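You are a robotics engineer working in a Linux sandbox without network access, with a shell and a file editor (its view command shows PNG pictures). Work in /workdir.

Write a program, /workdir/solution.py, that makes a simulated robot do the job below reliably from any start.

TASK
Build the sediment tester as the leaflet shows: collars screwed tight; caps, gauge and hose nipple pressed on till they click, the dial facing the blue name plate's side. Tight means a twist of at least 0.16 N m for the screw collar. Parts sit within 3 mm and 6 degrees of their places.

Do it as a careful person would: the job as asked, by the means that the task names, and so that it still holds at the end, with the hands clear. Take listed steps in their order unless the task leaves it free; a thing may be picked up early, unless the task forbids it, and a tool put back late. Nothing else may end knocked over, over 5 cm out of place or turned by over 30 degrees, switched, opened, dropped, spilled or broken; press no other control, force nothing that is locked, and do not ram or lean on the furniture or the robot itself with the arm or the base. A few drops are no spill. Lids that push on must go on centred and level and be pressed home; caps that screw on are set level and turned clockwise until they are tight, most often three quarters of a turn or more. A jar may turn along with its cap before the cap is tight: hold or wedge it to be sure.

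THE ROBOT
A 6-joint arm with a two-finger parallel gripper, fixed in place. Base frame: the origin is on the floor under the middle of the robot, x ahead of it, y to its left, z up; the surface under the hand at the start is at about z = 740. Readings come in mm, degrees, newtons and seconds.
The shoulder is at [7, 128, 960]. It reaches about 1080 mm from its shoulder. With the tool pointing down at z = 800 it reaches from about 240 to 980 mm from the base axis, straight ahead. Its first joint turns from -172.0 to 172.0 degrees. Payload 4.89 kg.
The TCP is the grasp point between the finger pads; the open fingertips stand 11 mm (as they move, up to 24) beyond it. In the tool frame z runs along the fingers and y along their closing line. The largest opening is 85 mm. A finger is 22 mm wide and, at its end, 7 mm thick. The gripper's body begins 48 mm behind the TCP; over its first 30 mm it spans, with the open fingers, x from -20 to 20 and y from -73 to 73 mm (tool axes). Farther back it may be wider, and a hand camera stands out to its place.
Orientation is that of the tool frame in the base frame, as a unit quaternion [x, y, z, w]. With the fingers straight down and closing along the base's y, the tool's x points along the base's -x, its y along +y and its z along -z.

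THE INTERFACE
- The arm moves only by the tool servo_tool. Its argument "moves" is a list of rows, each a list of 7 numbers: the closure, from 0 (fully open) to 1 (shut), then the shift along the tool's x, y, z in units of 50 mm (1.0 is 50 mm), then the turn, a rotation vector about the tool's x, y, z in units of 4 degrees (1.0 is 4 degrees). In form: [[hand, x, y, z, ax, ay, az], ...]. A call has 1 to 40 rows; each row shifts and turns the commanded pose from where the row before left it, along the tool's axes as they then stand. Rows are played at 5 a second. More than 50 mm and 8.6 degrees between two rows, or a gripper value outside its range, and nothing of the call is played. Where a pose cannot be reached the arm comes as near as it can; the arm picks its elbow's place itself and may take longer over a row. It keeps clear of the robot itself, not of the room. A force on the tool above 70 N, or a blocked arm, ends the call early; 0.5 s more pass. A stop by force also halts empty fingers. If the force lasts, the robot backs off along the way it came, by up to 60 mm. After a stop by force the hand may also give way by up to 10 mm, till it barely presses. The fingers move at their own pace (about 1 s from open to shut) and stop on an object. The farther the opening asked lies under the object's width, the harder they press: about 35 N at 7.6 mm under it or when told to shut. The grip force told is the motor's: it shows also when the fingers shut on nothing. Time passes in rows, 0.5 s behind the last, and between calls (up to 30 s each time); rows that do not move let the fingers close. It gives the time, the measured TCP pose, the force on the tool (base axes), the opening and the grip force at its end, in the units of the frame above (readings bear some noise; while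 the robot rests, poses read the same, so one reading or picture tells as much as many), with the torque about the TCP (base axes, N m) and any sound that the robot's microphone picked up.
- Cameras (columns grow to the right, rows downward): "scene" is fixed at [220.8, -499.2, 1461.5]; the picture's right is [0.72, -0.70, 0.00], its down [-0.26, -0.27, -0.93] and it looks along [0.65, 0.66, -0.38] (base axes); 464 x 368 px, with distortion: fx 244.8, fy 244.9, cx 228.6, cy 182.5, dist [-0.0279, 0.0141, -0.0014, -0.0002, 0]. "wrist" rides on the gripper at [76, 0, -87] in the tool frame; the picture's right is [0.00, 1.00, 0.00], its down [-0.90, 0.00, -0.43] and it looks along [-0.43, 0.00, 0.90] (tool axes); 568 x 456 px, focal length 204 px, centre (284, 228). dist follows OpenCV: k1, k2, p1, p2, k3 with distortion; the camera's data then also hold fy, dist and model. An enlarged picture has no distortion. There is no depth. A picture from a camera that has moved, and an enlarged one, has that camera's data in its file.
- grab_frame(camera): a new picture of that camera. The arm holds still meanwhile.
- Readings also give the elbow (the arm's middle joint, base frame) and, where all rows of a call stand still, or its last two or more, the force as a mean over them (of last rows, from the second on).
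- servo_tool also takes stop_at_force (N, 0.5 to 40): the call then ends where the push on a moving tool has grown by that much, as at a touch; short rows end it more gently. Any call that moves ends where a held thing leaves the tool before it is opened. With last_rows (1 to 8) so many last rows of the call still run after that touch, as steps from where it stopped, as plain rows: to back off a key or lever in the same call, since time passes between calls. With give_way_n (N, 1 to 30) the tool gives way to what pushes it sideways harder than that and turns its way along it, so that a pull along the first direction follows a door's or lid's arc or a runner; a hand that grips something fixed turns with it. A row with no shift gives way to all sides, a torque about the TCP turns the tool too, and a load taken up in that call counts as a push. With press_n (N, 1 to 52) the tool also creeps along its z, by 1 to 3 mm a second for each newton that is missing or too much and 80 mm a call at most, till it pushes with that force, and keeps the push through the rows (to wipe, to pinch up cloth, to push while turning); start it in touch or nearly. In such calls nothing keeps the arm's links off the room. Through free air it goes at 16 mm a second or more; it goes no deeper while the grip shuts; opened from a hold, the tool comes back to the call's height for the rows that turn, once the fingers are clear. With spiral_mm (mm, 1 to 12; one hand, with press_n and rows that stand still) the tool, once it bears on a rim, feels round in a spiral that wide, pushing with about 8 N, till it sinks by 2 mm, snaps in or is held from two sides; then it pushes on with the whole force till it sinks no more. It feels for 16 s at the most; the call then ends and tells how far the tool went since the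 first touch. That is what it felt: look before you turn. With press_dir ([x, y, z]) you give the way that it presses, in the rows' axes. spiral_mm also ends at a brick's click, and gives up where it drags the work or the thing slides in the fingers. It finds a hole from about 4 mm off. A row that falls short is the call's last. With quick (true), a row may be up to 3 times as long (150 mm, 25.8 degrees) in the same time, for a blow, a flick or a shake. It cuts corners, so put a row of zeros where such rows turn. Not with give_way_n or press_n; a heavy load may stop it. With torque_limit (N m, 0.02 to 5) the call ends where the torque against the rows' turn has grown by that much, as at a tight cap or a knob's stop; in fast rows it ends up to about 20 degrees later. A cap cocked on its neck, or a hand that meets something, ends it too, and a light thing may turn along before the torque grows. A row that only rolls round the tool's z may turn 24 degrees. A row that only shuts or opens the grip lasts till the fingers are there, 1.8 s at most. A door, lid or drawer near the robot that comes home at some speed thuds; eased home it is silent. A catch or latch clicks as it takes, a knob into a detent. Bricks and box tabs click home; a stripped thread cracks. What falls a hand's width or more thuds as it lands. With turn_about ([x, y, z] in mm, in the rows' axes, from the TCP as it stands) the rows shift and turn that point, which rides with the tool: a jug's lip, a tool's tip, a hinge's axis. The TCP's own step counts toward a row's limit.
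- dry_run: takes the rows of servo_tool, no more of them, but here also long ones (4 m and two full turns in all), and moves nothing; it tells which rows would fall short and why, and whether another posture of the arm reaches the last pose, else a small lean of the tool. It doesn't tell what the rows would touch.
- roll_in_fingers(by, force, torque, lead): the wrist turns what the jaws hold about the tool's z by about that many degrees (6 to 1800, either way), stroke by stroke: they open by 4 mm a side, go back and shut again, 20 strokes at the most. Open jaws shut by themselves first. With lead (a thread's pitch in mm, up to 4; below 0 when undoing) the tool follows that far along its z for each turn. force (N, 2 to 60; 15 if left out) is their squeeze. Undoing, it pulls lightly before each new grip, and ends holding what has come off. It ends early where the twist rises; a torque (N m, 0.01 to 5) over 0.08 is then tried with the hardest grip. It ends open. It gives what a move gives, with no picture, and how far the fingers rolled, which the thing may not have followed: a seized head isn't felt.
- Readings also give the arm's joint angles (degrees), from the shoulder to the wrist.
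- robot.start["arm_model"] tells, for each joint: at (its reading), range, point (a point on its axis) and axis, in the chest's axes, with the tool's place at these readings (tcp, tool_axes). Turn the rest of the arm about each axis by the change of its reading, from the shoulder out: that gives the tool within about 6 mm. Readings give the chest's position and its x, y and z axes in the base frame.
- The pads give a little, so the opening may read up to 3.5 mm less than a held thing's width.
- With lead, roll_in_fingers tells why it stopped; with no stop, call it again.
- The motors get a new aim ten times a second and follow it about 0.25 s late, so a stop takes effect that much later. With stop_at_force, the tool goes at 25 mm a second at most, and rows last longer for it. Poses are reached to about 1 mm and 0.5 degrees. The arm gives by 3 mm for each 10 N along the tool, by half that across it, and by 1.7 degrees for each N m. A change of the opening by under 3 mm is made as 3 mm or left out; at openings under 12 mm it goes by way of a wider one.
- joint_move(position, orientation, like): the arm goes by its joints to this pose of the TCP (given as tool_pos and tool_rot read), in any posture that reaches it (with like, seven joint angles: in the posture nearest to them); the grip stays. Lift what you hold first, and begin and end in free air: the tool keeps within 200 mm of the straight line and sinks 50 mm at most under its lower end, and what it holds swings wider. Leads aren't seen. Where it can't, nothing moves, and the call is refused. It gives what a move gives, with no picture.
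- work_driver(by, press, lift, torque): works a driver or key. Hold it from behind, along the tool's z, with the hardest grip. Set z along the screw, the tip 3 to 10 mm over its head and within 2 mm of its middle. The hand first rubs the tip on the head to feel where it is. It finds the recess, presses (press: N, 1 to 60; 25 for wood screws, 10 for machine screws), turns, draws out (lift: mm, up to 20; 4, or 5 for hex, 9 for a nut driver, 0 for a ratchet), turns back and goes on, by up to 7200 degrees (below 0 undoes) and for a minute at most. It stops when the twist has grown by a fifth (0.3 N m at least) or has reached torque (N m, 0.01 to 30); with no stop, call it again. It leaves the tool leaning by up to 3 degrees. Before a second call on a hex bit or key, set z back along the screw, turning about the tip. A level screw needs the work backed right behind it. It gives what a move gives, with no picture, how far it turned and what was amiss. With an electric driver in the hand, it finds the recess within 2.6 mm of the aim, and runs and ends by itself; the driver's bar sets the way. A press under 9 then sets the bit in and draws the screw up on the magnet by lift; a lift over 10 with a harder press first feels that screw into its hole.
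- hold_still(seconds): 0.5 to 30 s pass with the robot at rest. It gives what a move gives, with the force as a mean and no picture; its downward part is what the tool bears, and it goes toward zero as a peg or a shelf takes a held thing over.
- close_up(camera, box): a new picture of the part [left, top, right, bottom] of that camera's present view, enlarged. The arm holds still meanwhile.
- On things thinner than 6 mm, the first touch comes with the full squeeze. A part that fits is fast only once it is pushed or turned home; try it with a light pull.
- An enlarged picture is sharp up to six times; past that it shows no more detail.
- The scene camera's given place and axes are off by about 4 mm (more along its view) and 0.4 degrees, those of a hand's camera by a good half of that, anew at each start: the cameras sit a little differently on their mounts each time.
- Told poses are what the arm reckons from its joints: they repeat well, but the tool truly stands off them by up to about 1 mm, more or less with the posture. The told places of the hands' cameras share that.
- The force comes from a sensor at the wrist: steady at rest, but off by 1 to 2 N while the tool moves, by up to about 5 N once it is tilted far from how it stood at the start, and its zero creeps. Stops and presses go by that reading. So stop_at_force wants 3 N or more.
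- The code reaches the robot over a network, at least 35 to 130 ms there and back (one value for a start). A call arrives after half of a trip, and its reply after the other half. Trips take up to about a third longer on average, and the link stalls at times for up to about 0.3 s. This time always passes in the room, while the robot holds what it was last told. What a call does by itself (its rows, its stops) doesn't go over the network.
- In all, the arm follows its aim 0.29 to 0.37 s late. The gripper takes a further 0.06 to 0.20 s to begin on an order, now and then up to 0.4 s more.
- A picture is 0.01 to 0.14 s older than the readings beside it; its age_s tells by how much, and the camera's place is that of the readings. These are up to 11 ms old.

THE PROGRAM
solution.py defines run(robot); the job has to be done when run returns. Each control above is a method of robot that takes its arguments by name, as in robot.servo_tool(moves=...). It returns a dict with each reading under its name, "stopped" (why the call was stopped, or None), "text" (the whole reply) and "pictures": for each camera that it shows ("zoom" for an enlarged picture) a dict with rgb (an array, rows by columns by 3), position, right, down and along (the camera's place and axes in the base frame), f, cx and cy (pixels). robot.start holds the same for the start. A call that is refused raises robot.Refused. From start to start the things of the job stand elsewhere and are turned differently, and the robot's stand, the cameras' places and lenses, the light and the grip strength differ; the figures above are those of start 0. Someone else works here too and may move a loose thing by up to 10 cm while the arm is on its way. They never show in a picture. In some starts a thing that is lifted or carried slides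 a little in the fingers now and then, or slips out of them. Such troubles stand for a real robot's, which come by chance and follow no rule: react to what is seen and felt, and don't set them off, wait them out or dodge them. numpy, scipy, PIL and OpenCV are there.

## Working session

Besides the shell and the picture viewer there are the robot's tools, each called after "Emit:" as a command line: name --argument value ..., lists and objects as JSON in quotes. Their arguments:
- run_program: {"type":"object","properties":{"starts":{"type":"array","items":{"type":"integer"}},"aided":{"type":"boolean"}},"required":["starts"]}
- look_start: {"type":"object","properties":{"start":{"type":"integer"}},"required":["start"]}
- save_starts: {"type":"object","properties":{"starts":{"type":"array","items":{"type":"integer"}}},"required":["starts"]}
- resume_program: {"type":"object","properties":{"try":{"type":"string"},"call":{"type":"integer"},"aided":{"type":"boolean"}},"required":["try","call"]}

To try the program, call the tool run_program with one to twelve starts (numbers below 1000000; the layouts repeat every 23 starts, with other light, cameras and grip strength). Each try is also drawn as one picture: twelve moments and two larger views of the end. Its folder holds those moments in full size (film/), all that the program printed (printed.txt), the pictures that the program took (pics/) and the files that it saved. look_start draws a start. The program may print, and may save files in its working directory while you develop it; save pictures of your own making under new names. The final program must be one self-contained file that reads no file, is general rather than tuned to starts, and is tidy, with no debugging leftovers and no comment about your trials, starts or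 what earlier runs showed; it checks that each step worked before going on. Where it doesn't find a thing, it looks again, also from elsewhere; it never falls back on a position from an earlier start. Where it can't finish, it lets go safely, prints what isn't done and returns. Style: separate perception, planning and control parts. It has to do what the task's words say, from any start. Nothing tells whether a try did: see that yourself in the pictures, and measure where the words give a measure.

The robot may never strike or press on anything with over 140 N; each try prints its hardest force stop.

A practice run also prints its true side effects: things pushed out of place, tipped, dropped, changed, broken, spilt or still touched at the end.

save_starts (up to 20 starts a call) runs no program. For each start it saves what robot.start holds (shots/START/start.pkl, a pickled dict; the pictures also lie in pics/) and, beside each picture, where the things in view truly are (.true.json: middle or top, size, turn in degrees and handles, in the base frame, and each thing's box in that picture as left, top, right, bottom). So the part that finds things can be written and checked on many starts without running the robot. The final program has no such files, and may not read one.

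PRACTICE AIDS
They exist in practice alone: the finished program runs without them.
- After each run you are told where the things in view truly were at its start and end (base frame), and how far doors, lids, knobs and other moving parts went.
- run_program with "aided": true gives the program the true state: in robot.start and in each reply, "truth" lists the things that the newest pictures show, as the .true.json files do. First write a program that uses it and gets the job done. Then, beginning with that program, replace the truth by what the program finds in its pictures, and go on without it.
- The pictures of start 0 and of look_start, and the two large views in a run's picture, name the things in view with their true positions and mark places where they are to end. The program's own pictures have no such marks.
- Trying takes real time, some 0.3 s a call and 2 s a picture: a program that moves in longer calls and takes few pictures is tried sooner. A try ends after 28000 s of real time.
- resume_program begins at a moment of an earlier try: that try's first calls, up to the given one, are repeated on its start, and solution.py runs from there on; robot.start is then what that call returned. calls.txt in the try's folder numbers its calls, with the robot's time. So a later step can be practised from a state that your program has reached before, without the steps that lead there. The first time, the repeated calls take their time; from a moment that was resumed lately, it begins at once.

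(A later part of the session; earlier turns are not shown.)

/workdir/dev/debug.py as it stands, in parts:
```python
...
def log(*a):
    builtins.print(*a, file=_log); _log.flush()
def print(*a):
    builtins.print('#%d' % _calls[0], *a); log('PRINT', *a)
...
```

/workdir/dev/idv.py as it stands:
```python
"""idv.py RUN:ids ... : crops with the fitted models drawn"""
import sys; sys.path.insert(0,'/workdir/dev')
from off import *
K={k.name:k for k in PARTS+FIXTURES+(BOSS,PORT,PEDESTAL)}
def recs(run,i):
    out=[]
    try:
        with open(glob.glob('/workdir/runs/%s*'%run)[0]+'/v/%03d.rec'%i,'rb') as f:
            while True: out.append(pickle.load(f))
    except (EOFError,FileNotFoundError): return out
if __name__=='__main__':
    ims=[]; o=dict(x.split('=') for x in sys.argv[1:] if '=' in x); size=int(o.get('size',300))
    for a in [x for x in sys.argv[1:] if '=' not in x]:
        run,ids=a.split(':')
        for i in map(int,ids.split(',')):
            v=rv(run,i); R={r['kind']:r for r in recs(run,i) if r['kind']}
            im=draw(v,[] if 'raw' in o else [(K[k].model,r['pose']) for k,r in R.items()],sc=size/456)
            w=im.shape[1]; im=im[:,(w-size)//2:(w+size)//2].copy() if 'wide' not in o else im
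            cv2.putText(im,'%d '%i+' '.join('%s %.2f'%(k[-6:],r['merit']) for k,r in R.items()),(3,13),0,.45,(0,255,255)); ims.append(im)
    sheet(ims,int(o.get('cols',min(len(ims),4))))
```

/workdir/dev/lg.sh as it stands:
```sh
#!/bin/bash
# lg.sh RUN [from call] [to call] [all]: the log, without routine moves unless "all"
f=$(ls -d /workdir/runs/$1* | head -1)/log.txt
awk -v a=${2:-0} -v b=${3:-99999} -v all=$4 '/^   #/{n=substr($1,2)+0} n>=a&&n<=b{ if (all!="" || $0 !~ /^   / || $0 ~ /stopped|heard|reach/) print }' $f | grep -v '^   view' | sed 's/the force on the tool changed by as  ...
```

```bash
cd /workdir && for n in 3 4 5 9 15 19; do echo == $n; W=130 dev/lg.sh 044_start$n 70 | grep -E "^(PLAN|LOWER|PRINT|INSPECT|LOSE|MOVED)|left the|heard" | sed 's/vacuum //; s/hose //; s/ F \[.*\]//; s/lean/l/g; s/roll/r/g; s/open/o/g' | awk '{ if ($1=="LOWER") printf "%s ", $2=="True" ? "OK"$NF : "x"$NF; else print }' ; done
```

```text
== 3
PLAN 2.4s gauge [725.9 69.5 747.] tilt 89 dir 166 hole [22. -8. 35.] [-0.8 0.3 -0.5] | l 28 r -154 o 54 c 2.9 | le
LOSE gauge [725.3 68.4 747.7] tilt 89 dir 165
PRINT gauge: the fingers do not close on it
PLAN 1.6s gauge [640.8 42.5 749.1] tilt 89 dir 167 hole [17. 8. 42.] [-0.7 -0.3 -0.7] | l 43 r 168 o 54 c 4.2 | le
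x7.43] x8.51] x7.42] x4.68] x10.09] OK-1.21] PLAN 0.3s gauge [847. 90.4 779.5] tilt 0 dir 90 seat [4. -0. 47.] [-0.1 0. -1.] | l 7 r -96 o 32 c 1.4 | l 7 ro
x7.37] OK0.47] INSPECT gauge off [0.24 -1.06 0.02] tilt 1.8 m 0.21
 #201 t360 [784.6 445.7 872.6] Tw -0.01 w 0.0 24.6 heard: snap stopped in row 21: FORCE
INSPECT gauge off [-0.06 -0.42 0.01] tilt 1.2 m 0.21
PLAN 4.3s nipple [874.7 -36.5 747.8] tilt 91 dir -99 park [-7. -0. 22.] [1. -0. 0.] | l 1 r -93 o 32 c 1.1 | l 0 
OK-0.4] LOSE nipple [672.3 -45.9 748.5] tilt 90 dir 170
PLAN 1.9s nipple [673.4 -38.4 748.9] tilt 90 dir 170 hole [-16. -0. 39.] [0.7 0. -0.7] | l 45 r -7 o 25 c 8.0 | l
OK-1.09] PLAN 2.0s nipple [847.6 90.2 771.1] tilt 0 dir 105 seat [-1. -0. 29.] [0.1 0. -1.] | l 7 r 26 o 32 c 1.6 | l 8 ro
OK-0.46] INSPECT nipple off [0.3 0.16 -0.27] tilt 0.4 m 0.57
 #263 t487 [681.6 146.9 855.6] Tw -0.00 w 0.0 21.1 heard: snap stopped in row 18: FORCE
INSPECT nipple off [0.31 0.37 -0.41] tilt 0.7 m 0.53
PRINT The tester is built.
PRINT views 87 real 787 cpu 88
== 4
OK-0.43] LOSE gauge [676.8 53.7 748.1] tilt 90 dir -170
PLAN 0.3s gauge [676.9 53.4 748.3] tilt 90 dir -170 seat [14. -0. 45.] [-0.6 0. -0.8] | l 53 r 163 o 54 c 5.5 | le
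OK0.44] INSPECT gauge off [0.43 -1.01 0.65] tilt 0.7 m 0.65
 #117 t220 [526.3 210.6 872.3] Tw -0.01 w 0.0 35.5 heard: snap stopped in row 17: FORCE
INSPECT gauge off [-0.15 0.56 0.03] tilt 1.0 m 0.35
PLAN 3.5s nipple [754.9 -40.1 748.3] tilt 90 dir -8 park [7. 0. 22.] [-1. -0. 0.] | l 0 r -6 o 32 c 0.8 | l 0 rol
LOSE nipple [754.3 -40.3 748.4] tilt 91 dir -8
PRINT nipple: the fingers do not close on it
PLAN 6.1s nipple [800.2 20.1 747.9] tilt 91 dir 81 park [-7. -0. 22.] [1. -0. 0.] | l 1 r 90 o 32 c 1.0 | l 0 rol
OK-0.34] LOSE nipple [671.1 27.2 748.1] tilt 90 dir -170
PLAN 1.2s nipple [670.8 27.6 748.4] tilt 90 dir -170 seat [-1. -0. 28.] [-0.5 0. -0.9] | l 60 r 163 o 32 c 6.7 | lea
OK0.58] INSPECT nipple off [-0.15 -0.35 0.37] tilt 0.5 m 0.37
 #173 t348 [842.1 212.4 855.1] Tw -0.00 w 0.0 34.1 heard: snap stopped in row 21: FORCE
INSPECT nipple off [0.66 -0.9 -0.23] tilt 0.6 m 0.51
PRINT The tester is built.
PRINT views 70 real 575 cpu 78
== 5
PLAN 2.3s gauge [842.7 1.7 748.] tilt 89 dir 128 hole [14. 16. 39.] [-0.6 -0.5 -0.6] | l 45 r -167 o 54 c 5.0 | le
OK-0.74] PLAN 0.3s gauge [874.5 73.4 779.9] tilt 0 dir 91 seat [4. -0. 47.] [-0.1 0. -1.] | l 7 r 87 o 32 c 1.4 | l 8 ro
PRINT gauge: it has slid too far in the fingers
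LOSE gauge [874.8 67.7 792.6] tilt 24 dir 91
PLAN 0.4s gauge [874.4 73.8 780.] tilt 1 dir 94 seat [-4. -0. 47.] [0.1 0. -1.] | l 8 r -96 o 32 c 0.9 | l 8 ro
OK0.49] INSPECT gauge off [-0.26 0.69 0.62] tilt 1.4 m 0.21
 #195 t404 [799.9 481.1 873.1] Tw 0.02 w 0.0 29.8 heard: snap stopped in row 21: FORCE
INSPECT gauge off [-0.62 0.25 -0.05] tilt 0.2 m 0.18
PLAN 5.6s nipple [743.8 127. 748.4] tilt 90 dir 88 park [-2. -0. 22.] [1. -0. 0.] | l 0 r 91 o 23 c 2.0 | l 0 rol
OK-0.39] LOSE nipple [678.4 4.8 748.8] tilt 90 dir 170
PLAN 1.8s nipple [678.5 5.9 749.2] tilt 90 dir 170 hole [-16. -0. 39.] [0.7 0. -0.7] | l 45 r -2 o 25 c 8.2 | l 4
OK-1.4] PLAN 2.0s nipple [809.7 136.3 771.3] tilt 0 dir 121 seat [-1. -0. 29.] [0.1 0. -1.] | l 8 r -1 o 32 c 1.7 | l 8 r
OK-0.4] INSPECT nipple off [0.49 -0.04 -0.05] tilt 0.2 m 0.53
 #255 t538 [597.2 240.1 856.3] Tw 0.02 w 0.0 29.9 heard: snap stopped in row 19: FORCE
INSPECT nipple off [0.4 0.01 -0.29] tilt 0.5 m 0.50
PRINT The tester is built.
PRINT views 119 real 884 cpu 152
== 9
PLAN 1.4s gauge [787.4 19.3 747.7] tilt 90 dir 155 seat [14. -8. 44.] [-0.6 0.3 -0.8] | l 53 r -150 o 54 c 6.0 | l
OK0.53] INSPECT gauge off [0.15 0.11 0.53] tilt 0.9 m 0.62
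 #105 t194 [576.6 236.6 872.1] Tw 0.02 w 0.0 29.0 heard: snap stopped in row 18: FORCE
INSPECT gauge off [-0.13 0.05 -0.27] tilt 0.6 m 0.33
PLAN 3.8s nipple [839.2 3.7 747.9] tilt 90 dir 79 park [-2. -0. 20.] [1. -0. 0.] | l 0 r 90 o 32 c 1.3 | l 0 r
LOSE nipple [839.2 3.7 747.9] tilt 90 dir 79
PRINT nipple: it is no longer where it was
PLAN 4.3s nipple [819.2 -76.1 747.5] tilt 90 dir 80 park [-7. 0. 22.] [1. 0. -0.] | l 0 r 84 o 32 c 1.0 | l 0 rol
OK-0.88] LOSE nipple [716. -78.8 747.5] tilt 90 dir 170
PLAN 0.8s nipple [716.6 -77.5 748.3] tilt 90 dir 171 hole [-16. -0. 39.] [0.7 0. -0.7] | l 45 r -9 o 25 c 8.3 | l
OK-1.3] PLAN 1.2s nipple [924.7 -11.4 770.4] tilt 0 dir 71 seat [-1. -0. 29.] [0.1 0. -1.] | l 8 r 67 o 32 c 1.8 | l 7 ro
OK0.2] INSPECT nipple off [-0.05 0.03 0.37] tilt 0.4 m 0.45
 #178 t356 [846.1 400.7 854.8] Tw 0.03 w 0.0 25.9 heard: snap stopped in row 21: FORCE
INSPECT nipple off [0.23 0.06 -0.27] tilt 0.5 m 0.44
PRINT The tester is built.
PRINT views 72 real 629 cpu 79
== 15
PLAN 0.9s gauge [864.8 -142.5 749.4] tilt 91 dir -78 seat [17. -16. 37.] [-0.7 0.5 -0.5] | l 39 r 73 o 49 c 3.7 | 
x6.06] OK2.95] LOSE gauge [709.3 77.2 820.7] tilt 1 dir 88
INSPECT gauge off [-3.06 0.24 2.29] tilt 0.8 m 0.30
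PRINT gauge: it does not sit in its place
 #124 t221 [712.2 77.5 873.] Tw 0.02 w 0.0 25.7 heard: snap stopped in row 18: FORCE
INSPECT gauge off [0.45 -0.28 -0.09] tilt 0.5 m 0.31
PLAN 4.0s nipple [823.2 -115.7 749.3] tilt 90 dir -57 park [-7. 0. 22.] [1. 0. -0.] | l 0 r -141 o 27 c 1.7 | l 0
OK0.16] LOSE nipple [690.8 -51.4 749.3] tilt 90 dir 170
PLAN 1.3s nipple [690.4 -52.5 749.1] tilt 90 dir 170 hole [-16. -0. 39.] [0.7 0. -0.7] | l 45 r -7 o 25 c 8.1 | l
OK-1.2] PLAN 1.5s nipple [875.6 -74. 771.5] tilt 0 dir 92 seat [-1. -0. 29.] [0.1 0. -1.] | l 7 r -2 o 32 c 1.7 | l 8 rol
OK0.05] INSPECT nipple off [0.18 -0.21 -0.05] tilt 0.4 m 0.59
 #183 t344 [757.2 390. 856.2] Tw -0.03 w 0.0 21.8 heard: snap stopped in row 21: FORCE
INSPECT nipple off [0.34 0.37 -0.34] tilt 0.6 m 0.56
PRINT The tester is built.
PRINT views 76 real 612 cpu 86
== 19
PLAN 8.6s gauge [779.3 -60. 748.6] tilt 90 dir 134 park [-0. -20. 12.] [0. 1. 0.] | l 1 r -59 o 77 c 1.9 | l 0 
OK0.3] LOSE gauge [654.1 -153.9 749.2] tilt 90 dir 150
PLAN 0.7s gauge [654.2 -153.6 749.2] tilt 90 dir 150 hole [14. -8. 44.] [-0.6 0.3 -0.8] | l 53 r -163 o 54 c 5.3 |
OK-0.56] PLAN 0.2s gauge [756.1 43.3 779.9] tilt 0 dir 88 seat [4. -0. 47.] [-0.1 0. -1.] | l 7 r -99 o 32 c 1.4 | l 7 r
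x9.17] x9.79] x9.52] x8.09] x8.23] x9.71] x7.55] PRINT gauge: it does not go down into its place
LOSE gauge [756.6 45.8 791.4] tilt 15 dir -85
PLAN 2.1s gauge [756.6 58.2 802.7] tilt 160 dir -92 park [-20. 8. -10.] [0.5 -0.3 0.8] | l 28 r -14 o 54 c 3.4 | l
 #240 t490 [718.9 -30.8 812.7] Tw -0.00 w 26.0 0.1 stopped in row 6: the held thing left the tool
PRINT gauge: it is not in the fingers
LOSE gauge [730. -27.5 806.] tilt 143 dir -144
PLAN 0.5s gauge [718.5 -60.6 749.5] tilt 91 dir -45 seat [17. -0. 42.] [-0.7 0. -0.7] | l 46 r 15 o 54 c 3.9 | lea
OK0.12] INSPECT gauge off [0.32 0.05 0.11] tilt 0.3 m 0.62
 #274 t572 [629.4 470. 873.] Tw -0.00 w 0.0 33.2 heard: snap stopped in row 20: FORCE
INSPECT gauge off [1.04 -0.44 -0.08] tilt 0.6 m 0.30
PLAN 6.6s nipple [639.4 15.7 748.9] tilt 90 dir 105 park [-7. -0. 22.] [1. -0. 0.] | l 0 r 63 o 32 c 0.9 | l 0 ro
OK0.15] LOSE nipple [661.8 -112.5 749.1] tilt 90 dir 170
PLAN 2.5s nipple [663.1 -105.2 748.8] tilt 90 dir 170 hole [-16. -0. 39.] [0.7 0. -0.7] | l 45 r -14 o 25 c 8.6 | le
 #305 t641 [694.7 -51.6 850.4] Tw 0.01 w 0.0 32.9 stopped in row 10: the held thing left the tool
PRINT nipple: it is not in the fingers
LOSE nipple [709.8 -48.5 822.1] tilt 57 dir 169
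PLAN 3.2s nipple [678.3 -28.4 748.1] tilt 90 dir -9 park [7. -0. 22.] [-1. -0. 0.] | l 7 r -4 o 32 c 1.2 | l 0 ro
OK-0.41] LOSE nipple [661.9 -112.6 748.6] tilt 90 dir 170
PLAN 2.0s nipple [662.2 -112.3 748.9] tilt 90 dir 170 seat [-1. -0. 27.] [-0.6 0. -0.8] | l 52 r 168 o 32 c 5.4 | le
OK0.28] INSPECT nipple off [-0.36 -0.44 0.84] tilt 0.4 m 0.40
 #364 t768 [630.9 154.3 855.9] Tw -0.01 w 0.0 30.8 heard: snap stopped in row 19: FORCE
INSPECT nipple off [-0.24 -0.09 -0.32] tilt 0.3 m 0.46
PRINT The tester is built.
PRINT views 119 real 1174 cpu 207
```

```bash
cd /workdir && W=130 dev/lg.sh 044_start19 115 215 | grep -vE "^(SEARCH|FIX|IDENT)" | sed 's/vacuum //; s/hose //; s/stopped in row//'; W=130 dev/lg.sh 044_start5 120 160 | grep -vE "^(SEARCH|FIX|IDENT)" | sed 's/vacuum //; s/hose //'
```

```text
HAND v60 gauge [-3.07 0.73 57.19] d [-6.95 0.47 9.94] rot [-1. -15.8 -1.7] m 0.49
HAND v61 gauge [-3.1 1.03 57.3] d [-0.03 0.3 0.11] rot [-0.4 0.1 -0.2] m 0.56
STAND v61 port [630.05 469.89 798.07] d [-0. 0.04 0.07] axis [-0.1 0.] yaw -90.1 m 0.67
 #130 t270 [630.1 465.6 864.4] F [0.8 1.6 0.9] Tw -0.00 w 18.0 41.1  6: FORCE
LOWER False [0.06 0.95 9.17] F [0.8 1.6 0.9]
HAND v62 gauge [-3.17 1.04 57.47] d [-0.07 0.01 0.17] rot [-0. -0. -0.2] m 0.55
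STAND v62 port [630.05 469.91 798.11] d [0. 0.02 0.04] axis [-0.1 0.1] yaw -90.1 m 0.68
 #140 t282 [630.3 465.4 865.3] F [0.6 0.2 0.7] Tw 0.01 w 18.0 40.4  6: FORCE
LOWER False [0.09 -0.12 9.79] F [0.6 0.2 0.7]
HAND v63 gauge [-3.26 1.06 57.63] d [-0.09 0.03 0.16] rot [-0. 0. -0.1] m 0.57
STAND v63 port [630.05 469.94 798.16] d [0. 0.03 0.05] axis [-0.1 0.1] yaw -90.1 m 0.68
 #149 t292 [630.6 464.4 865.2] F [0.3 -0.3 0.8] Tw 0.01 w 18.0 40.2  7: FORCE
LOWER False [0.21 0.13 9.52] F [0.3 -0.3 0.8]
HAND v64 gauge [-3.21 1.17 57.6] d [0.05 0.11 -0.04] rot [-0.1 0. -0.] m 0.56
STAND v64 port [630.05 469.92 798.13] d [-0. -0.02 -0.03] axis [-0.1 0.] yaw -90.1 m 0.67
 #155 t299 [630.5 466.2 863.7] F [1. 0.8 0.6] Tw 0.00 w 18.0 40.9  7: FORCE
LOWER False [-0.21 0.69 8.09] F [1. 0.8 0.6]
HAND v65 gauge [-3.13 1.26 57.61] d [0.09 0.09 0.01] rot [-0.1 0. -0.1] m 0.56
STAND v65 port [630.05 469.93 798.15] d [0. 0.01 0.02] axis [-0.2 0.] yaw -90.1 m 0.68
 #165 t311 [629.1 466.1 863.9] F [0.7 0.9 0.8] Tw 0.00 w 18.0 41.5  7: FORCE
LOWER False [-0.38 0.89 8.23] F [0.7 0.9 0.8]
HAND v66 gauge [-3.11 1.28 57.57] d [0.02 0.02 -0.03] rot [-0. 0. -0.] m 0.55
STAND v66 port [630.05 469.96 798.21] d [-0. 0.03 0.06] axis [-0.2 0.] yaw -90.1 m 0.68
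 #174 t321 [631.1 465.1 865.4] F [0.5 -0.2 0.8] Tw -0.01 w 18.0 41.1  7: FORCE
LOWER False [0.07 0.28 9.71] F [0.5 -0.2 0.8]
HAND v67 gauge [-3.19 1.29 57.68] d [-0.09 0.01 0.11] rot [-0. -0. -0.1] m 0.56
STAND v67 port [630.05 469.95 798.2] d [-0. -0.01 -0.01] axis [-0.2 0.] yaw -90.1 m 0.68
 #191 t341 [629.7 466.1 863.3] F [0.3 0.4 -0.6] Tw 0.00 w 18.0 40.8  7: FORCE
LOWER False [-0.27 0.3 7.55] F [0.3 0.4 -0.6]
PRINT gauge: it does not go down into its place
 #196 t356 [757.1 40.9 828.7] F [0.7 -0.3 1.1] Tw 0.01 w 18.0 40.5  7: FORCE
LOSE gauge [756.6 45.8 791.4] tilt 15 dir -85
SEAT 15 gauge try 4 call 198 12:51:39 cpu 81
CROSS v68 v69 2 
CROSS v69 v68 1 
CROSS v73 v74 1 
CROSS v74 v73 1 
CROSS v78 v79 1 
CROSS v79 v78 0 
CROSS v89 v90 1 0.53 gauge [842.7 1.7 748.] tilt 89 dir 128
CROSS v90 v89 1 0.53 gauge [842.7 1.7 748.] tilt 89 dir 128
SEAT 15 gauge try 1 call 124 12:49:06 cpu 111
PLAN 2.3s gauge [842.7 1.7 748.] tilt 89 dir 128 hole [14. 16. 39.] [-0.6 -0.5 -0.6] | lean 45 roll -167 open 54 c 5.0 | le
STAND v91 hole [873.94 73.72 760.43] d [-0.44 -0.9 0.01] axis [0. -0.1] yaw -44.0 m 0.81
SIGHT v92 gauge [841.8 1.3 748.5] tilt 91 dir 127 d [-1.07 -0.54 1.07] rot 1.8 m 0.56
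HAND v93 gauge [13.43 15.63 40.81] d [-0.8 -0.49 0.99] rot [0.2 -2. -1.2] m 0.76
STAND v93 hole [874.06 73.58 760.36] d [0.12 -0.14 -0.07] axis [0. -0.1] yaw -44.0 m 0.81
 #139 t255 [856.2 78.6 801.2] F [2.5 -1.1 6.7] Tw -0.06 w 39.6 36.7 stopped in row 16: FORCE
LOWER True [0.44 -0.2 -0.74] F [2.5 -1.1 6.7]
SEAT 15 gauge try 2 call 141 12:50:09 cpu 114
PLAN 0.3s gauge [874.5 73.4 779.9] tilt 0 dir 91 seat [4. -0. 47.] [-0.1 0. -1.] | lean 7 roll 87 open 32 c 1.4 | lean 8 ro
STAND v94 port [799.65 481.59 798.54] d [-0.28 -1.5 0.24] axis [-0. -0.1] yaw -129.8 m 0.76
SIGHT v95 gauge [873.2 73.5 779.8] tilt 0 dir 90 d [-1.23 0.1 -0.08] rot 0.7 m 0.31
HAND v96 gauge [-9.67 -0.42 45.66] d [-12.86 -0.71 -1.88] rot [0.1 -24. 1.3] m 0.50
PRINT gauge: it has slid too far in the fingers
 #155 t300 [874.9 75.1 818.1] F [-0.2 -0.4 1.2] Tw 0.00 w 18.0 36.5 stopped in row 17: FORCE
LOSE gauge [874.8 67.7 792.6] tilt 24 dir 91
SEAT 15 gauge try 3 call 157 12:51:13 cpu 116
CROSS v97 v98 1 0.27 gauge [873.4 76.9 802.3] tilt 162 dir -88
CROSS v98 v97 1 
```

```bash
cd /workdir && sed -i 's/(BOSS,PORT,PEDESTAL)/(BOSS,PORT,PEDESTAL,HOLE)/' dev/idv.py && W=130 dev/lg.sh 044_start19 100 120 | grep -vE "^(SEARCH|FIX|IDENT)" | cut -c1-120; python3 dev/idv.py 044_start19:59,60,61,68 044_start5:95,96,97,98 size=340
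```

```text
HAND v57 vacuum gauge [12.99 -7.63 44.94] d [-0.57 0.84 0.74] rot [-0.7 -0.5 0.3] m 0.78
STAND v57 hole [755.72 43.46 760.17] d [-0.42 -0.41 0.14] axis [-0.3 -0.] yaw -46.8 m 0.66
 #107 t222 [739.4 40.6 803.9] F [1.4 -0.3 1.5] Tw 0.02 w 39.6 40.6 stopped in row 15: FORCE
LOWER True [0.38 -0.18 -0.56] F [1.4 -0.3 1.5]
SEAT 15 vacuum gauge try 3 call 109 12:47:32 cpu 77
PLAN 0.2s vacuum gauge [756.1 43.3 779.9] tilt 0 dir 88 seat [4. -0. 47.] [-0.1 0. -1.] | lean 7 roll -99 open 32 c 1.4 
STAND v58 port [630.05 469.85 798.] d [-1.04 -0.99 0.08] axis [-0. 0.] yaw -90.1 m 0.67
SIGHT v59 vacuum gauge [755.8 43.7 779.9] tilt 0 dir 87 d [-0.32 0.38 0.03] rot 1.0 m 0.37
HAND v60 vacuum gauge [-3.07 0.73 57.19] d [-6.95 0.47 9.94] rot [-1. -15.8 -1.7] m 0.49
HAND v61 vacuum gauge [-3.1 1.03 57.3] d [-0.03 0.3 0.11] rot [-0.4 0.1 -0.2] m 0.56
STAND v61 port [630.05 469.89 798.07] d [-0. 0.04 0.07] axis [-0.1 0.] yaw -90.1 m 0.67
```

View /tmp/m.png

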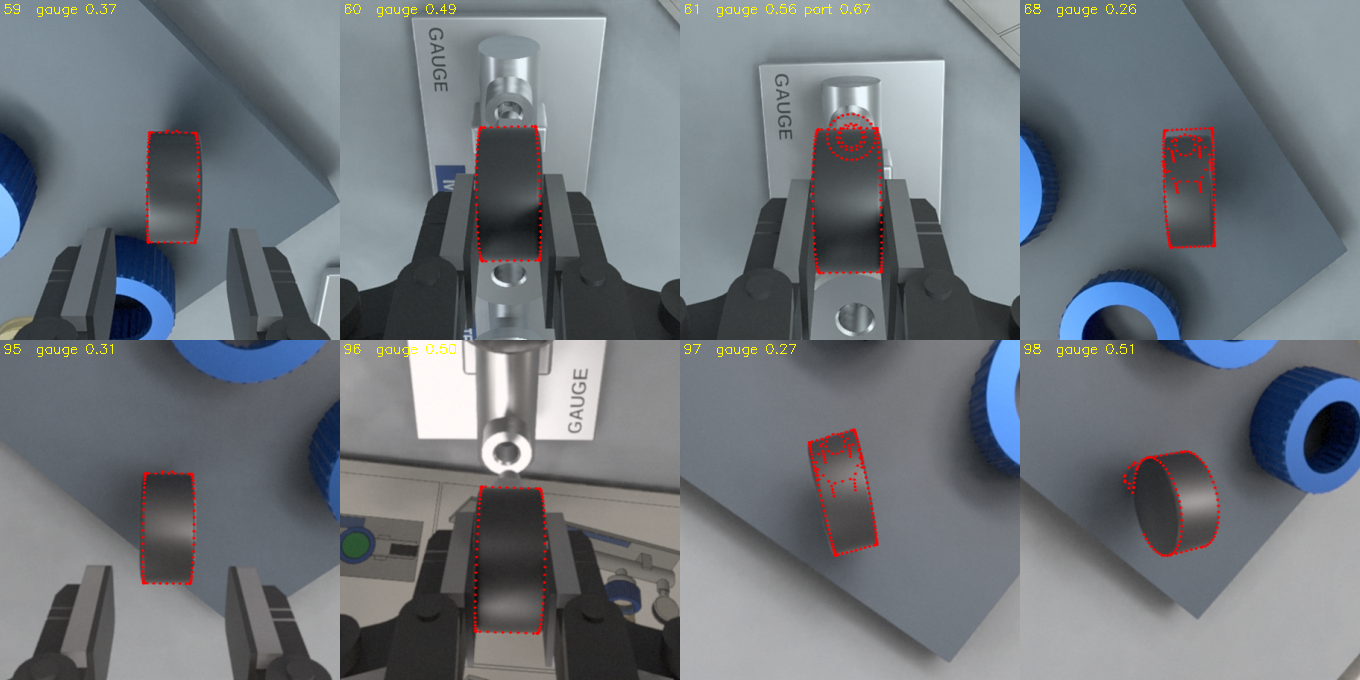

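```bash
cd /workdir && cat > /tmp/c.py <<'E'
import re,glob
for f in sorted(glob.glob('/workdir/runs/0[34]*/log.txt')):
    for l in open(f):
        m=re.match(r'HAND v(\d+) (.*?) \[(.*?)\] d \[(.*?)\] rot \[(.*?)\] m (\S+)',l)
        if m:
            d=[float(x) for x in m[4].split()]; r=[float(x) for x in m[5].split()]
            if max(map(abs,d))>2.5 or max(map(abs,r))>4: print(f.split('/')[3],m[1],m[2][-7:],d,r,m[6])
E
python3 /tmp/c.py
```

```text
034_start1 62 support [-0.15, 0.31, 2.67] [-0.2, -0.1, -0.0] 0.83
041_start1 120 m gauge [0.61, -3.09, -1.42] [3.8, -3.4, 5.4] 0.59
041_start1 126 m gauge [-4.57, 12.5, 2.47] [-16.8, -2.6, -16.7] 0.62
041_start1 131 m gauge [-3.78, 12.46, 1.98] [-17.6, -3.4, -16.7] 0.59
041_start2 66 support [1.55, 0.2, 4.35] [0.1, -0.6, -0.0] 0.77
041_start4 123  nipple [-1.88, -0.49, 2.89] [0.0, -2.9, -0.1] 0.50
041_start5 238 m gauge [11.34, -5.82, -16.59] [16.6, -0.4, 14.9] 0.55
041_start5 261 m gauge [8.85, -6.84, -8.66] [16.0, -2.2, 18.2] 0.51
041_start5 283 m gauge [8.44, -7.2, -8.25] [16.9, -0.2, 16.4] 0.45
041_start7 118 m gauge [6.3, 9.17, -6.67] [-17.0, 0.3, -17.1] 0.52
041_start7 122 m gauge [6.52, 10.23, -6.88] [-16.9, 0.4, -16.7] 0.58
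041_start7 127 m gauge [6.31, 9.86, -7.04] [-16.9, -0.3, -16.9] 0.61
044_start19 60 m gauge [-6.95, 0.47, 9.94] [-1.0, -15.8, -1.7] 0.49
044_start19 111  nipple [9.08, 0.26, -3.09] [-0.0, 0.3, -0.3] 0.52
044_start5 96 m gauge [-12.86, -0.71, -1.88] [0.1, -24.0, 1.3] 0.50
```

```bash
cd /workdir && wc -l src/*.py && cat src/70*.py
```

```text
   107 src/00_geometry.py
   383 src/10_models.py
    35 src/15_hand.py
   253 src/20_fit.py
   483 src/30_search.py
   336 src/40_plan.py
   196 src/50_arm.py
   242 src/60_survey.py
   390 src/70_job.py
  2425 total


SQUEEZE = 14.0


class Handler:
    """Takes parts up and sets them down."""

    SEEN, BORNE_OUT, SLACK = 0.25, 0.35, 4.0

    def __init__(self, pilot, planner, surveyor):
        self.pilot, self.planner, self.surveyor = pilot, planner, surveyor
        self.arm, self.camera, self.scene = pilot.arm, pilot.camera, pilot.scene
        self.transfer = None

    def approach(self, tool):
        """Brings the fingers in along their own line, feeling for anything in the way."""
        self.pilot.move([backed(tool, 35), backed(tool, 7)], step=5, rest=0, stop_at_force=7)
        self.pilot.move([tool], step=2, stop_at_force=5)

    def withdraw(self, opening):
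        self.arm.grip(opening)
        self.pilot.carried = None
        self.pilot.move([backed(self.arm.aim, 12), backed(self.arm.aim)], step=13, rest=2)

    def nip(self, thing, width):
        """Catches a flat pad with the fingers' corners on the top that it lies on. Returns its pose in the tool frame."""
        arm = self.arm
        for under in (2, 2.6, 1.5) * 2:
            arm.grip(width + 4.5)
            arm.touch(-7 * Z, 3, step=0.6)
            arm.grip(width - under)
            held = inverse(arm.pose) @ thing.pose
            arm.follow([shifted(arm.aim, 4 * Z)], step=1)
            if arm.squeeze > 1.5:
                break
        return held

    def take(self, transfer):
        """Takes a part up as planned. Returns False if it lies otherwise than the plan supposed."""
        pilot, arm, thing, width = self.pilot, self.arm, transfer.thing, transfer.grip.width
        planned, thing.pose = transfer.take.tool, transfer.take.tool @ transfer.held
        self.planner.tried.append(planned)
        pilot.go(backed(planned), transfer.take.opening)
        self.surveyor.sight(thing)
        tool = thing.pose @ inverse(transfer.held)
        gap = pilot.room(thing).clearance([tool], transfer.take.opening)[0]
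        if norm(tool[:3, 3] - planned[:3, 3]) > 4 or norm(rotation_between(tool, planned)) > 6 or gap < 0.3:
            self.planner.tried.pop()
            return False
        self.approach(tool)
        if isinstance(transfer.grip, Nip):
            pilot.held = self.nip(thing, width)
        else:
            arm.grip(width - (3 if thing.kind is PAD else SQUEEZE))
            pilot.held = inverse(arm.pose) @ thing.pose
        if not arm.holds or abs(arm.opening + 1 - width) > 4:
            self.surveyor.lose(thing)
            raise Trouble("the fingers do not close on it")
        pilot.carried, self.transfer, thing.propped, thing.trusted = thing, transfer, False, False
        pilot.move([shifted(arm.aim, LIFT * Z)], step=7, rest=0)
        return True

    def fit_base(self, seat, views, reach):
        """The pose of what a seat's part goes onto, and how well the first of the views bears it out."""
        base = seat.base
        company = [thing for thing in seat.stack.values() if thing is not base and base.kind is SUPPORT]
        neighbours = self.scene.near(base.top, [base, *company, self.pilot.carried, *self.scene.of(*FIXTURES)])
        return find_standing(views, base, blockers_of(neighbours), reach, 2.0 if seat.kind is COLLAR else 0.5, company)

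    def look_at_base(self, seat, tool):
        """Fixes the pose of what a seat's part goes onto, if possible with the hand turned as tool is. Returns the view."""
        base, site = seat.base, seat.site
        for tools in ([tool], None):
            if self.pilot.go_to_see(base.top, (160, 200, 250), (20, 8), tools):
                view = self.camera.view(base.top, 75)
                pose, merit = self.fit_base(seat, [view], 6)
                if merit > self.BORNE_OUT:
                    base.pose = pose
                    if seat.kind is COLLAR and norm(pose[:2, 3] - site.pose[:2, 3]) > 1.5:
                        site.pose = placed(site.pose, [*pose[:2, 3], site.pose[2, 3]])
                    return view
        if base.seat and base is list(seat.stack.values())[-1]:
            self.surveyor.lose(base)
        self.surveyor.scan(self.scene.fixture_at(base.top).middle)
        raise Trouble("cannot make out the %s" % base.kind.name)

    def hover(self, goal, base_view):
        """Brings the held part over its goal and looks how it lies in the fingers. Returns the goal as it then is."""
        pilot, places, kind = self.pilot, self.transfer.places, self.pilot.carried.kind
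        seat = places.seat
        for _ in range(4):
            goal = placed(goal, seat.release[:3, 3]) if seat else goal
            pilot.go(shifted(goal @ inverse(pilot.held), places.rise * Z))
            view = self.camera.view(carry(self.arm.pose @ pilot.held, kind.model.middle) - 10 * Z, kind.model.span + 45)
            before, (held, merit) = pilot.held, find_in_hand(view, kind, pilot.held)
            pilot.held = held if merit > self.SEEN else before
            if norm(pilot.held[:3, 3] - before[:3, 3]) < 3 and norm(rotation_between(pilot.held, before)) < 4:
                if seat:
                    view.hiders = [(kind.model, view.tool @ pilot.held)]
                    seat.base.pose = self.fit_base(seat, [base_view, view], 1)[0]
                return placed(goal, seat.release[:3, 3]) if seat else goal
            stop = plan_leave(pilot.room(), pilot.held, self.transfer.grip.width, places)
            if stop is None:
                break
            goal, self.transfer.leave = stop.tool @ pilot.held, stop
        raise Trouble("it has slid too far in the fingers")

    def lower(self, goal, entry, drift):
        """Lets the held part down by feel, drifting sideways. Returns whether it came to rest at about its goal."""
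        pilot, arm = self.pilot, self.arm
        above = shifted(goal, (entry + 2) * Z) @ inverse(pilot.held)
        pilot.move([above], step=5, rest=0, stop_at_force=7)
        arm.settle(above, pilot.held[:3, 3])
        touched = arm.touch(drift - (entry + 11) * Z)
        pilot.check_hold()
        if not touched:
            self.scene.bare = self.scene.bare[np.linalg.norm(self.scene.bare - goal[:3, 3], axis=1) > 90]
            raise Trouble("there is nothing under it")
        return carry(arm.pose, pilot.held[:3, 3])[2] - goal[2, 3] < self.SLACK

    def leave(self, base_view):
        """Sets the held part down as planned and lets go."""
        pilot, arm, transfer = self.pilot, self.arm, self.transfer
        thing, seat, goal = transfer.thing, transfer.places.seat, transfer.leave.tool @ transfer.held
        for attempt in range(7):
            goal = self.hover(goal, base_view)
            aim = shifted(goal, 0.07 * (attempt + 8) * (attempt > 1) * heading(137 * attempt))
            drift = flat(seat.site.pose[:3, 3] - goal[:3, 3]) if seat and seat.kind is COLLAR else np.zeros(3)
            if self.lower(aim, seat.fitting.entry if seat else 4, drift):
                thing.pose = arm.pose @ pilot.held
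                if thing.kind is PAD:
                    arm.grip(transfer.grip.width + 1.5)
                return self.withdraw(transfer.leave.opening)
            height = (goal @ inverse(pilot.held))[2, 3] + transfer.places.rise
            pilot.move([placed(arm.aim, [*arm.aim[:2, 3], height])], step=8, rest=0)
        raise Trouble("it does not go down into its place")

    def move(self, transfer):
        """Carries out a transfer. Returns False if it has to be planned anew."""
        seat = transfer.places.seat
        base_view = seat and self.look_at_base(seat, transfer.leave.tool)
        if not self.take(transfer):
            return False
        self.leave(base_view)
        return True

    def put_back(self):
        """Sets the held part down where it was taken."""
        pilot, arm, thing, home = self.pilot, self.arm, self.pilot.carried, self.transfer.take
        arm.follow([shifted(arm.aim, LIFT * Z)], step=7)
        pilot.go(shifted(home.tool, LIFT * Z))
        arm.touch(-(LIFT + 2) * Z)
        thing.pose = arm.pose @ pilot.held
        self.surveyor.lose(thing)
        self.withdraw(home.opening)

    def free_hand(self):
        """After a step has failed: puts back a part that is still held, or notes that it has slipped; and backs away."""
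        pilot, arm, thing = self.pilot, self.arm, self.pilot.carried
        arm.rest(1.0)
        if thing is not None and arm.holds:
            return self.put_back()
        if thing is not None:
            thing.pose, pilot.carried = arm.pose @ pilot.held, None
            self.surveyor.lose(thing)
        if arm.holds:
            arm.grip(arm.opening + 8)
        room = pilot.room()
        if room.clearance([arm.aim], arm.opening)[0] < 20 or thing is not None:
            ways = [backed(arm.aim), shifted(arm.aim, STAND_OFF * Z)]
            gaps = room.clearance([blend(arm.aim, way, 0.3) for way in ways], arm.opening)
            arm.follow([ways[int(np.argmax(gaps))]], step=13, stop_at_force=15)


class Assembler:
    """Fills the seats one after another, checking each step and trying again where one fails."""

    TRIES = 16

    def __init__(self, robot):
        self.scene = Scene()
        self.pilot = Pilot(robot, self.scene)
        self.arm, self.camera = self.pilot.arm, self.pilot.camera
        self.surveyor, self.planner = Surveyor(self.pilot), Planner(self.scene, self.pilot.linkage)
        self.handler = Handler(self.pilot, self.planner, self.surveyor)
        self.troubled = False

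    def inspect(self, seat):
        """Looks from where the hand is how a seat's part sits; if it is gone or askew, it has to be found again."""
        scene, part = self.scene, seat.part
        view, neighbours = self.camera.view(part.middle, part.kind.model.span + 35), scene.near(part.middle, [part])
        blockers = blockers_of([thing for thing in neighbours if thing.kind is not MANIFOLD])
        part.pose = find_standing([view], part, blockers, 3, 0.7 if part.kind is PAD else 2.0)[0]
        if likeness(view, part, neighbours, scene.grey) < Surveyor.FAINT or not seat.holds(part):
            self.surveyor.lose(part)
            raise Trouble("it does not sit in its place")

    def move_part(self, seat):
        """Moves a loose part into the seat, or else to where it can be taken better."""
        transfer = self.planner.next_transfer(seat)
        if transfer is None:
            for thing in self.scene.loose(seat.kind):
                self.surveyor.lose(thing)
            raise Trouble("none lies where it can be taken")
        if not self.handler.move(transfer):
            return
        if transfer.places.final:
            seat.fill(transfer.thing)
            if seat.kind is PAD:
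                seat.part.pose = seat.pose
            self.inspect(seat)
        elif not transfer.places.seat:
            self.surveyor.lose(transfer.thing)

    def upright_tool(self, thing, point, opening, yaws=range(0, 360, 15)):
        """The handiest tool pose that has the fingertips straight down at a point on a fitted part."""
        tools = np.array([tool_down(point + fingertip(opening) * Z, yaw) for yaw in yaws])
        stop = best_stop(self.pilot.room(thing), tools, stop_costs(self.pilot.linkage, tools, STAND_OFF), opening, LIFT, 25)
        if stop is None:
            raise Trouble("there is no room for the hand")
        return stop.tool

    def centre_pad(self, seat):
        """Draws a pad that lies on its support's rim into the recess, with a light touch of the shut fingers."""
        pilot, arm, pad = self.pilot, self.arm, seat.part
        for _ in range(3):
            miss = flat(seat.pose[:3, 3] - pad.pose[:3, 3])
            if norm(miss) < 1.0:
                return
            tool = self.upright_tool(pad, pad.top, 0)
            pilot.go(backed(tool, 25), 0)
            pilot.move([backed(tool, 5)], step=6)
            arm.touch(-9 * Z, 3, step=0.6)
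            arm.follow([shifted(arm.aim, miss + 0.3 * unit(miss))], step=0.5)
            pilot.move([backed(arm.aim, 4), backed(arm.aim, 70)], step=13, rest=2)
            self.inspect(seat)

    def tighten(self, seat):
        """Screws a collar down stroke by stroke, then by small steps till the twist shows that it is tight."""
        pilot, arm, collar = self.pilot, self.arm, seat.part
        width, opening = 55.5, 63.0
        axis = seat.site.pose[:2, 3]
        for stroke in range(7):
            tool = tool_down([*axis, collar.top[2] - 5.5 + fingertip(width)], 0)
            tool = pilot.linkage.rolled(tool, -150)
            if stroke:
                roll = pilot.linkage.roll(arm.aim)
                pilot.move([pilot.linkage.rolled(tool, angle) for angle in np.linspace(roll, -150, 5)], swing=7.5)
            else:
                pilot.go(backed(tool), opening)
                self.handler.approach(tool)
            arm.grip(width - SQUEEZE)
            if not arm.holds:
                raise Trouble("the fingers miss the collar")
            height, running = arm.position[2], True
            while running and pilot.linkage.roll(arm.pose) < 100:
                running = arm.follow([arm.aim @ turn(Z, 60)], swing=8, press_n=5, torque_limit=0.25)
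            while not running and arm.twist < 0.28 and pilot.linkage.roll(arm.pose) < 160:
                arm.follow([arm.aim @ turn(Z, 3)], swing=3)
            twist = arm.twist
            collar.pose = shifted(collar.pose, (arm.position[2] - height) * Z)
            arm.grip(opening)
            arm.aim = arm.pose.copy()
            if twist >= 0.28:
                pilot.move([backed(arm.aim, 70)], step=13, rest=2)
                self.inspect(seat)
                if collar.pose[2, 3] > seat.pose[2, 3] - 4:
                    raise Trouble("it binds before it is down")
                seat.base.pose = placed(seat.site.pose, [*axis, seat.base.pose[2, 3]])
                return
        raise Trouble("it does not get tight")

    def check_dial(self, seat):
        """Looks at the gauge in its port from the front or the back; if it faces away, it counts as loose again."""
        gauge = seat.part
        tools = [tool_down(gauge.middle, bearing(gauge.pose[:3, 1]) + yaw) for yaw in (-25, 0, 25, 155, 180, 205)]
        if self.pilot.go_to_see(gauge.middle, (220, 270), (35, 28), tools):
            if shows_wrong_face(self.camera.view(gauge.middle, 110), gauge, blockers_of(self.scene.near(gauge.middle, [gauge]))):
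                gauge.pose = gauge.pose @ turn(Z, 180)
                seat.vacate()
                raise Trouble("its dial faces the wrong way")

    def turn_true(self, seat):
        """Takes the gauge by its faces and turns it in its port till the dial faces the name plate's side."""
        pilot, arm, gauge = self.pilot, self.arm, seat.part
        yaw = bearing(gauge.pose[:3, 0])
        tool = self.upright_tool(gauge, carry(gauge.pose, 27 * Z), 18, [yaw, yaw + 180])
        pilot.go(backed(tool), 30)
        self.handler.approach(tool)
        arm.grip(18 - SQUEEZE)
        if not arm.holds:
            raise Trouble("the fingers miss the gauge")
        upright = with_axis(gauge.pose[:3, 3], Z, gauge.pose[:3, 0])
        gauge.pose = placed(seat.pose, [*seat.pose[:2, 3], gauge.pose[2, 3]])
        arm.follow([gauge.pose @ inverse(upright) @ tool], swing=3, stop_at_force=20)
        self.handler.withdraw(30)

    def press_home(self, seat):
        """Pushes a part down with the shut fingers till it clicks, and feels how high it then stands."""
        pilot, arm, part = self.pilot, self.arm, seat.part
        top = np.array([*part.top[:2], seat.pose[2, 3] + part.kind.top])
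        yaws = bearing(seat.pose[:3, 0]) + np.arange(0, 360, 180 if part.kind is GAUGE else 15)
        tool = self.upright_tool(part, top, 0, yaws)
        pilot.go(backed(tool, 25), 0)
        clicks = arm.clicks
        for force in (26, 38):
            pilot.move([backed(tool, 7)], step=6)
            arm.touch(-30 * Z, force)
            pilot.move([backed(tool, 4)], step=4)
            arm.touch(-9 * Z, 3, step=0.6)
            proud = arm.position[2] - tool[2, 3]
            if arm.clicks > clicks or proud < 0.7:
                pilot.move([backed(tool)], step=13, rest=2)
                part.pose = placed(part.pose, seat.pose[:3, 3])
                return self.inspect(seat)
        raise Trouble("it does not click")

    def fasten(self, seat):
        if seat.kind is PAD:
            self.centre_pad(seat)
        if seat.kind is COLLAR:
            self.tighten(seat)
        if seat.kind is GAUGE:
            self.check_dial(seat)
            self.turn_true(seat)
        if seat.kind in PUSH_FITS:
            self.press_home(seat)
        if seat.kind is GAUGE and angle_between(seat.part.pose[:3, 0], seat.pose[:3, 0]) > 4:
            raise Trouble("its dial looks to the side")

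    def fill(self, seat):
        """One more go at a seat."""
        self.surveyor.find_again()
        if seat.part is None and not self.scene.loose(seat.kind):
            self.surveyor.find_parts([seat.kind])
            self.scene.note_seated()
            if seat.part is None and not self.scene.loose(seat.kind):
                seat.tries += self.TRIES // 3
                raise Trouble("cannot find one")
        if seat.part is None:
            self.move_part(seat)
        if seat.part is not None:
            self.fasten(seat)
            seat.done = True

    def rise(self):
        """Takes the hand straight up, well clear of everything."""
        top = placed(self.arm.aim, [*self.arm.position[:2], self.scene.bench + 330])
        self.arm.follow([self.pilot.linkage.within_reach(top)], step=25)

    def prepare(self):
        self.rise()
        self.surveyor.survey()

    def attempt(self, name, step, *arguments):
        """Does a step, first getting the hand free if the last one has failed."""
        try:
            if self.troubled:
                self.handler.free_hand()
            self.troubled = False
            step(*arguments)
        except (Trouble, self.arm.robot.Refused) as trouble:
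            print("%s: %s" % (name, trouble))
            self.troubled = True

    def build(self):
        """Works through the seats till all are filled or one of them fails again and again."""
        for _ in range(3):
            if not self.scene.seats:
                self.attempt("survey", self.prepare)
        while self.scene.open_seats and self.scene.open_seats[0].tries < self.TRIES:
            seat = self.scene.open_seats[0]
            seat.tries += 1
            self.attempt(seat.kind.name, self.fill, seat)

    def finish(self):
        """Leaves the hand empty and clear of the tester."""
        self.attempt("backing away", self.rise)
        if self.arm.holds:
            self.arm.grip(self.arm.opening + 12)


def run(robot):
    assembler = Assembler(robot)
    assembler.build()
    assembler.finish()
    scene = assembler.scene
    left = [seat.kind.name for seat in scene.open_seats] if scene.seats else [kind.name for kind in PARTS]
    print("Not fitted: %s." % ", ".join(left) if left else "The tester is built.")
```

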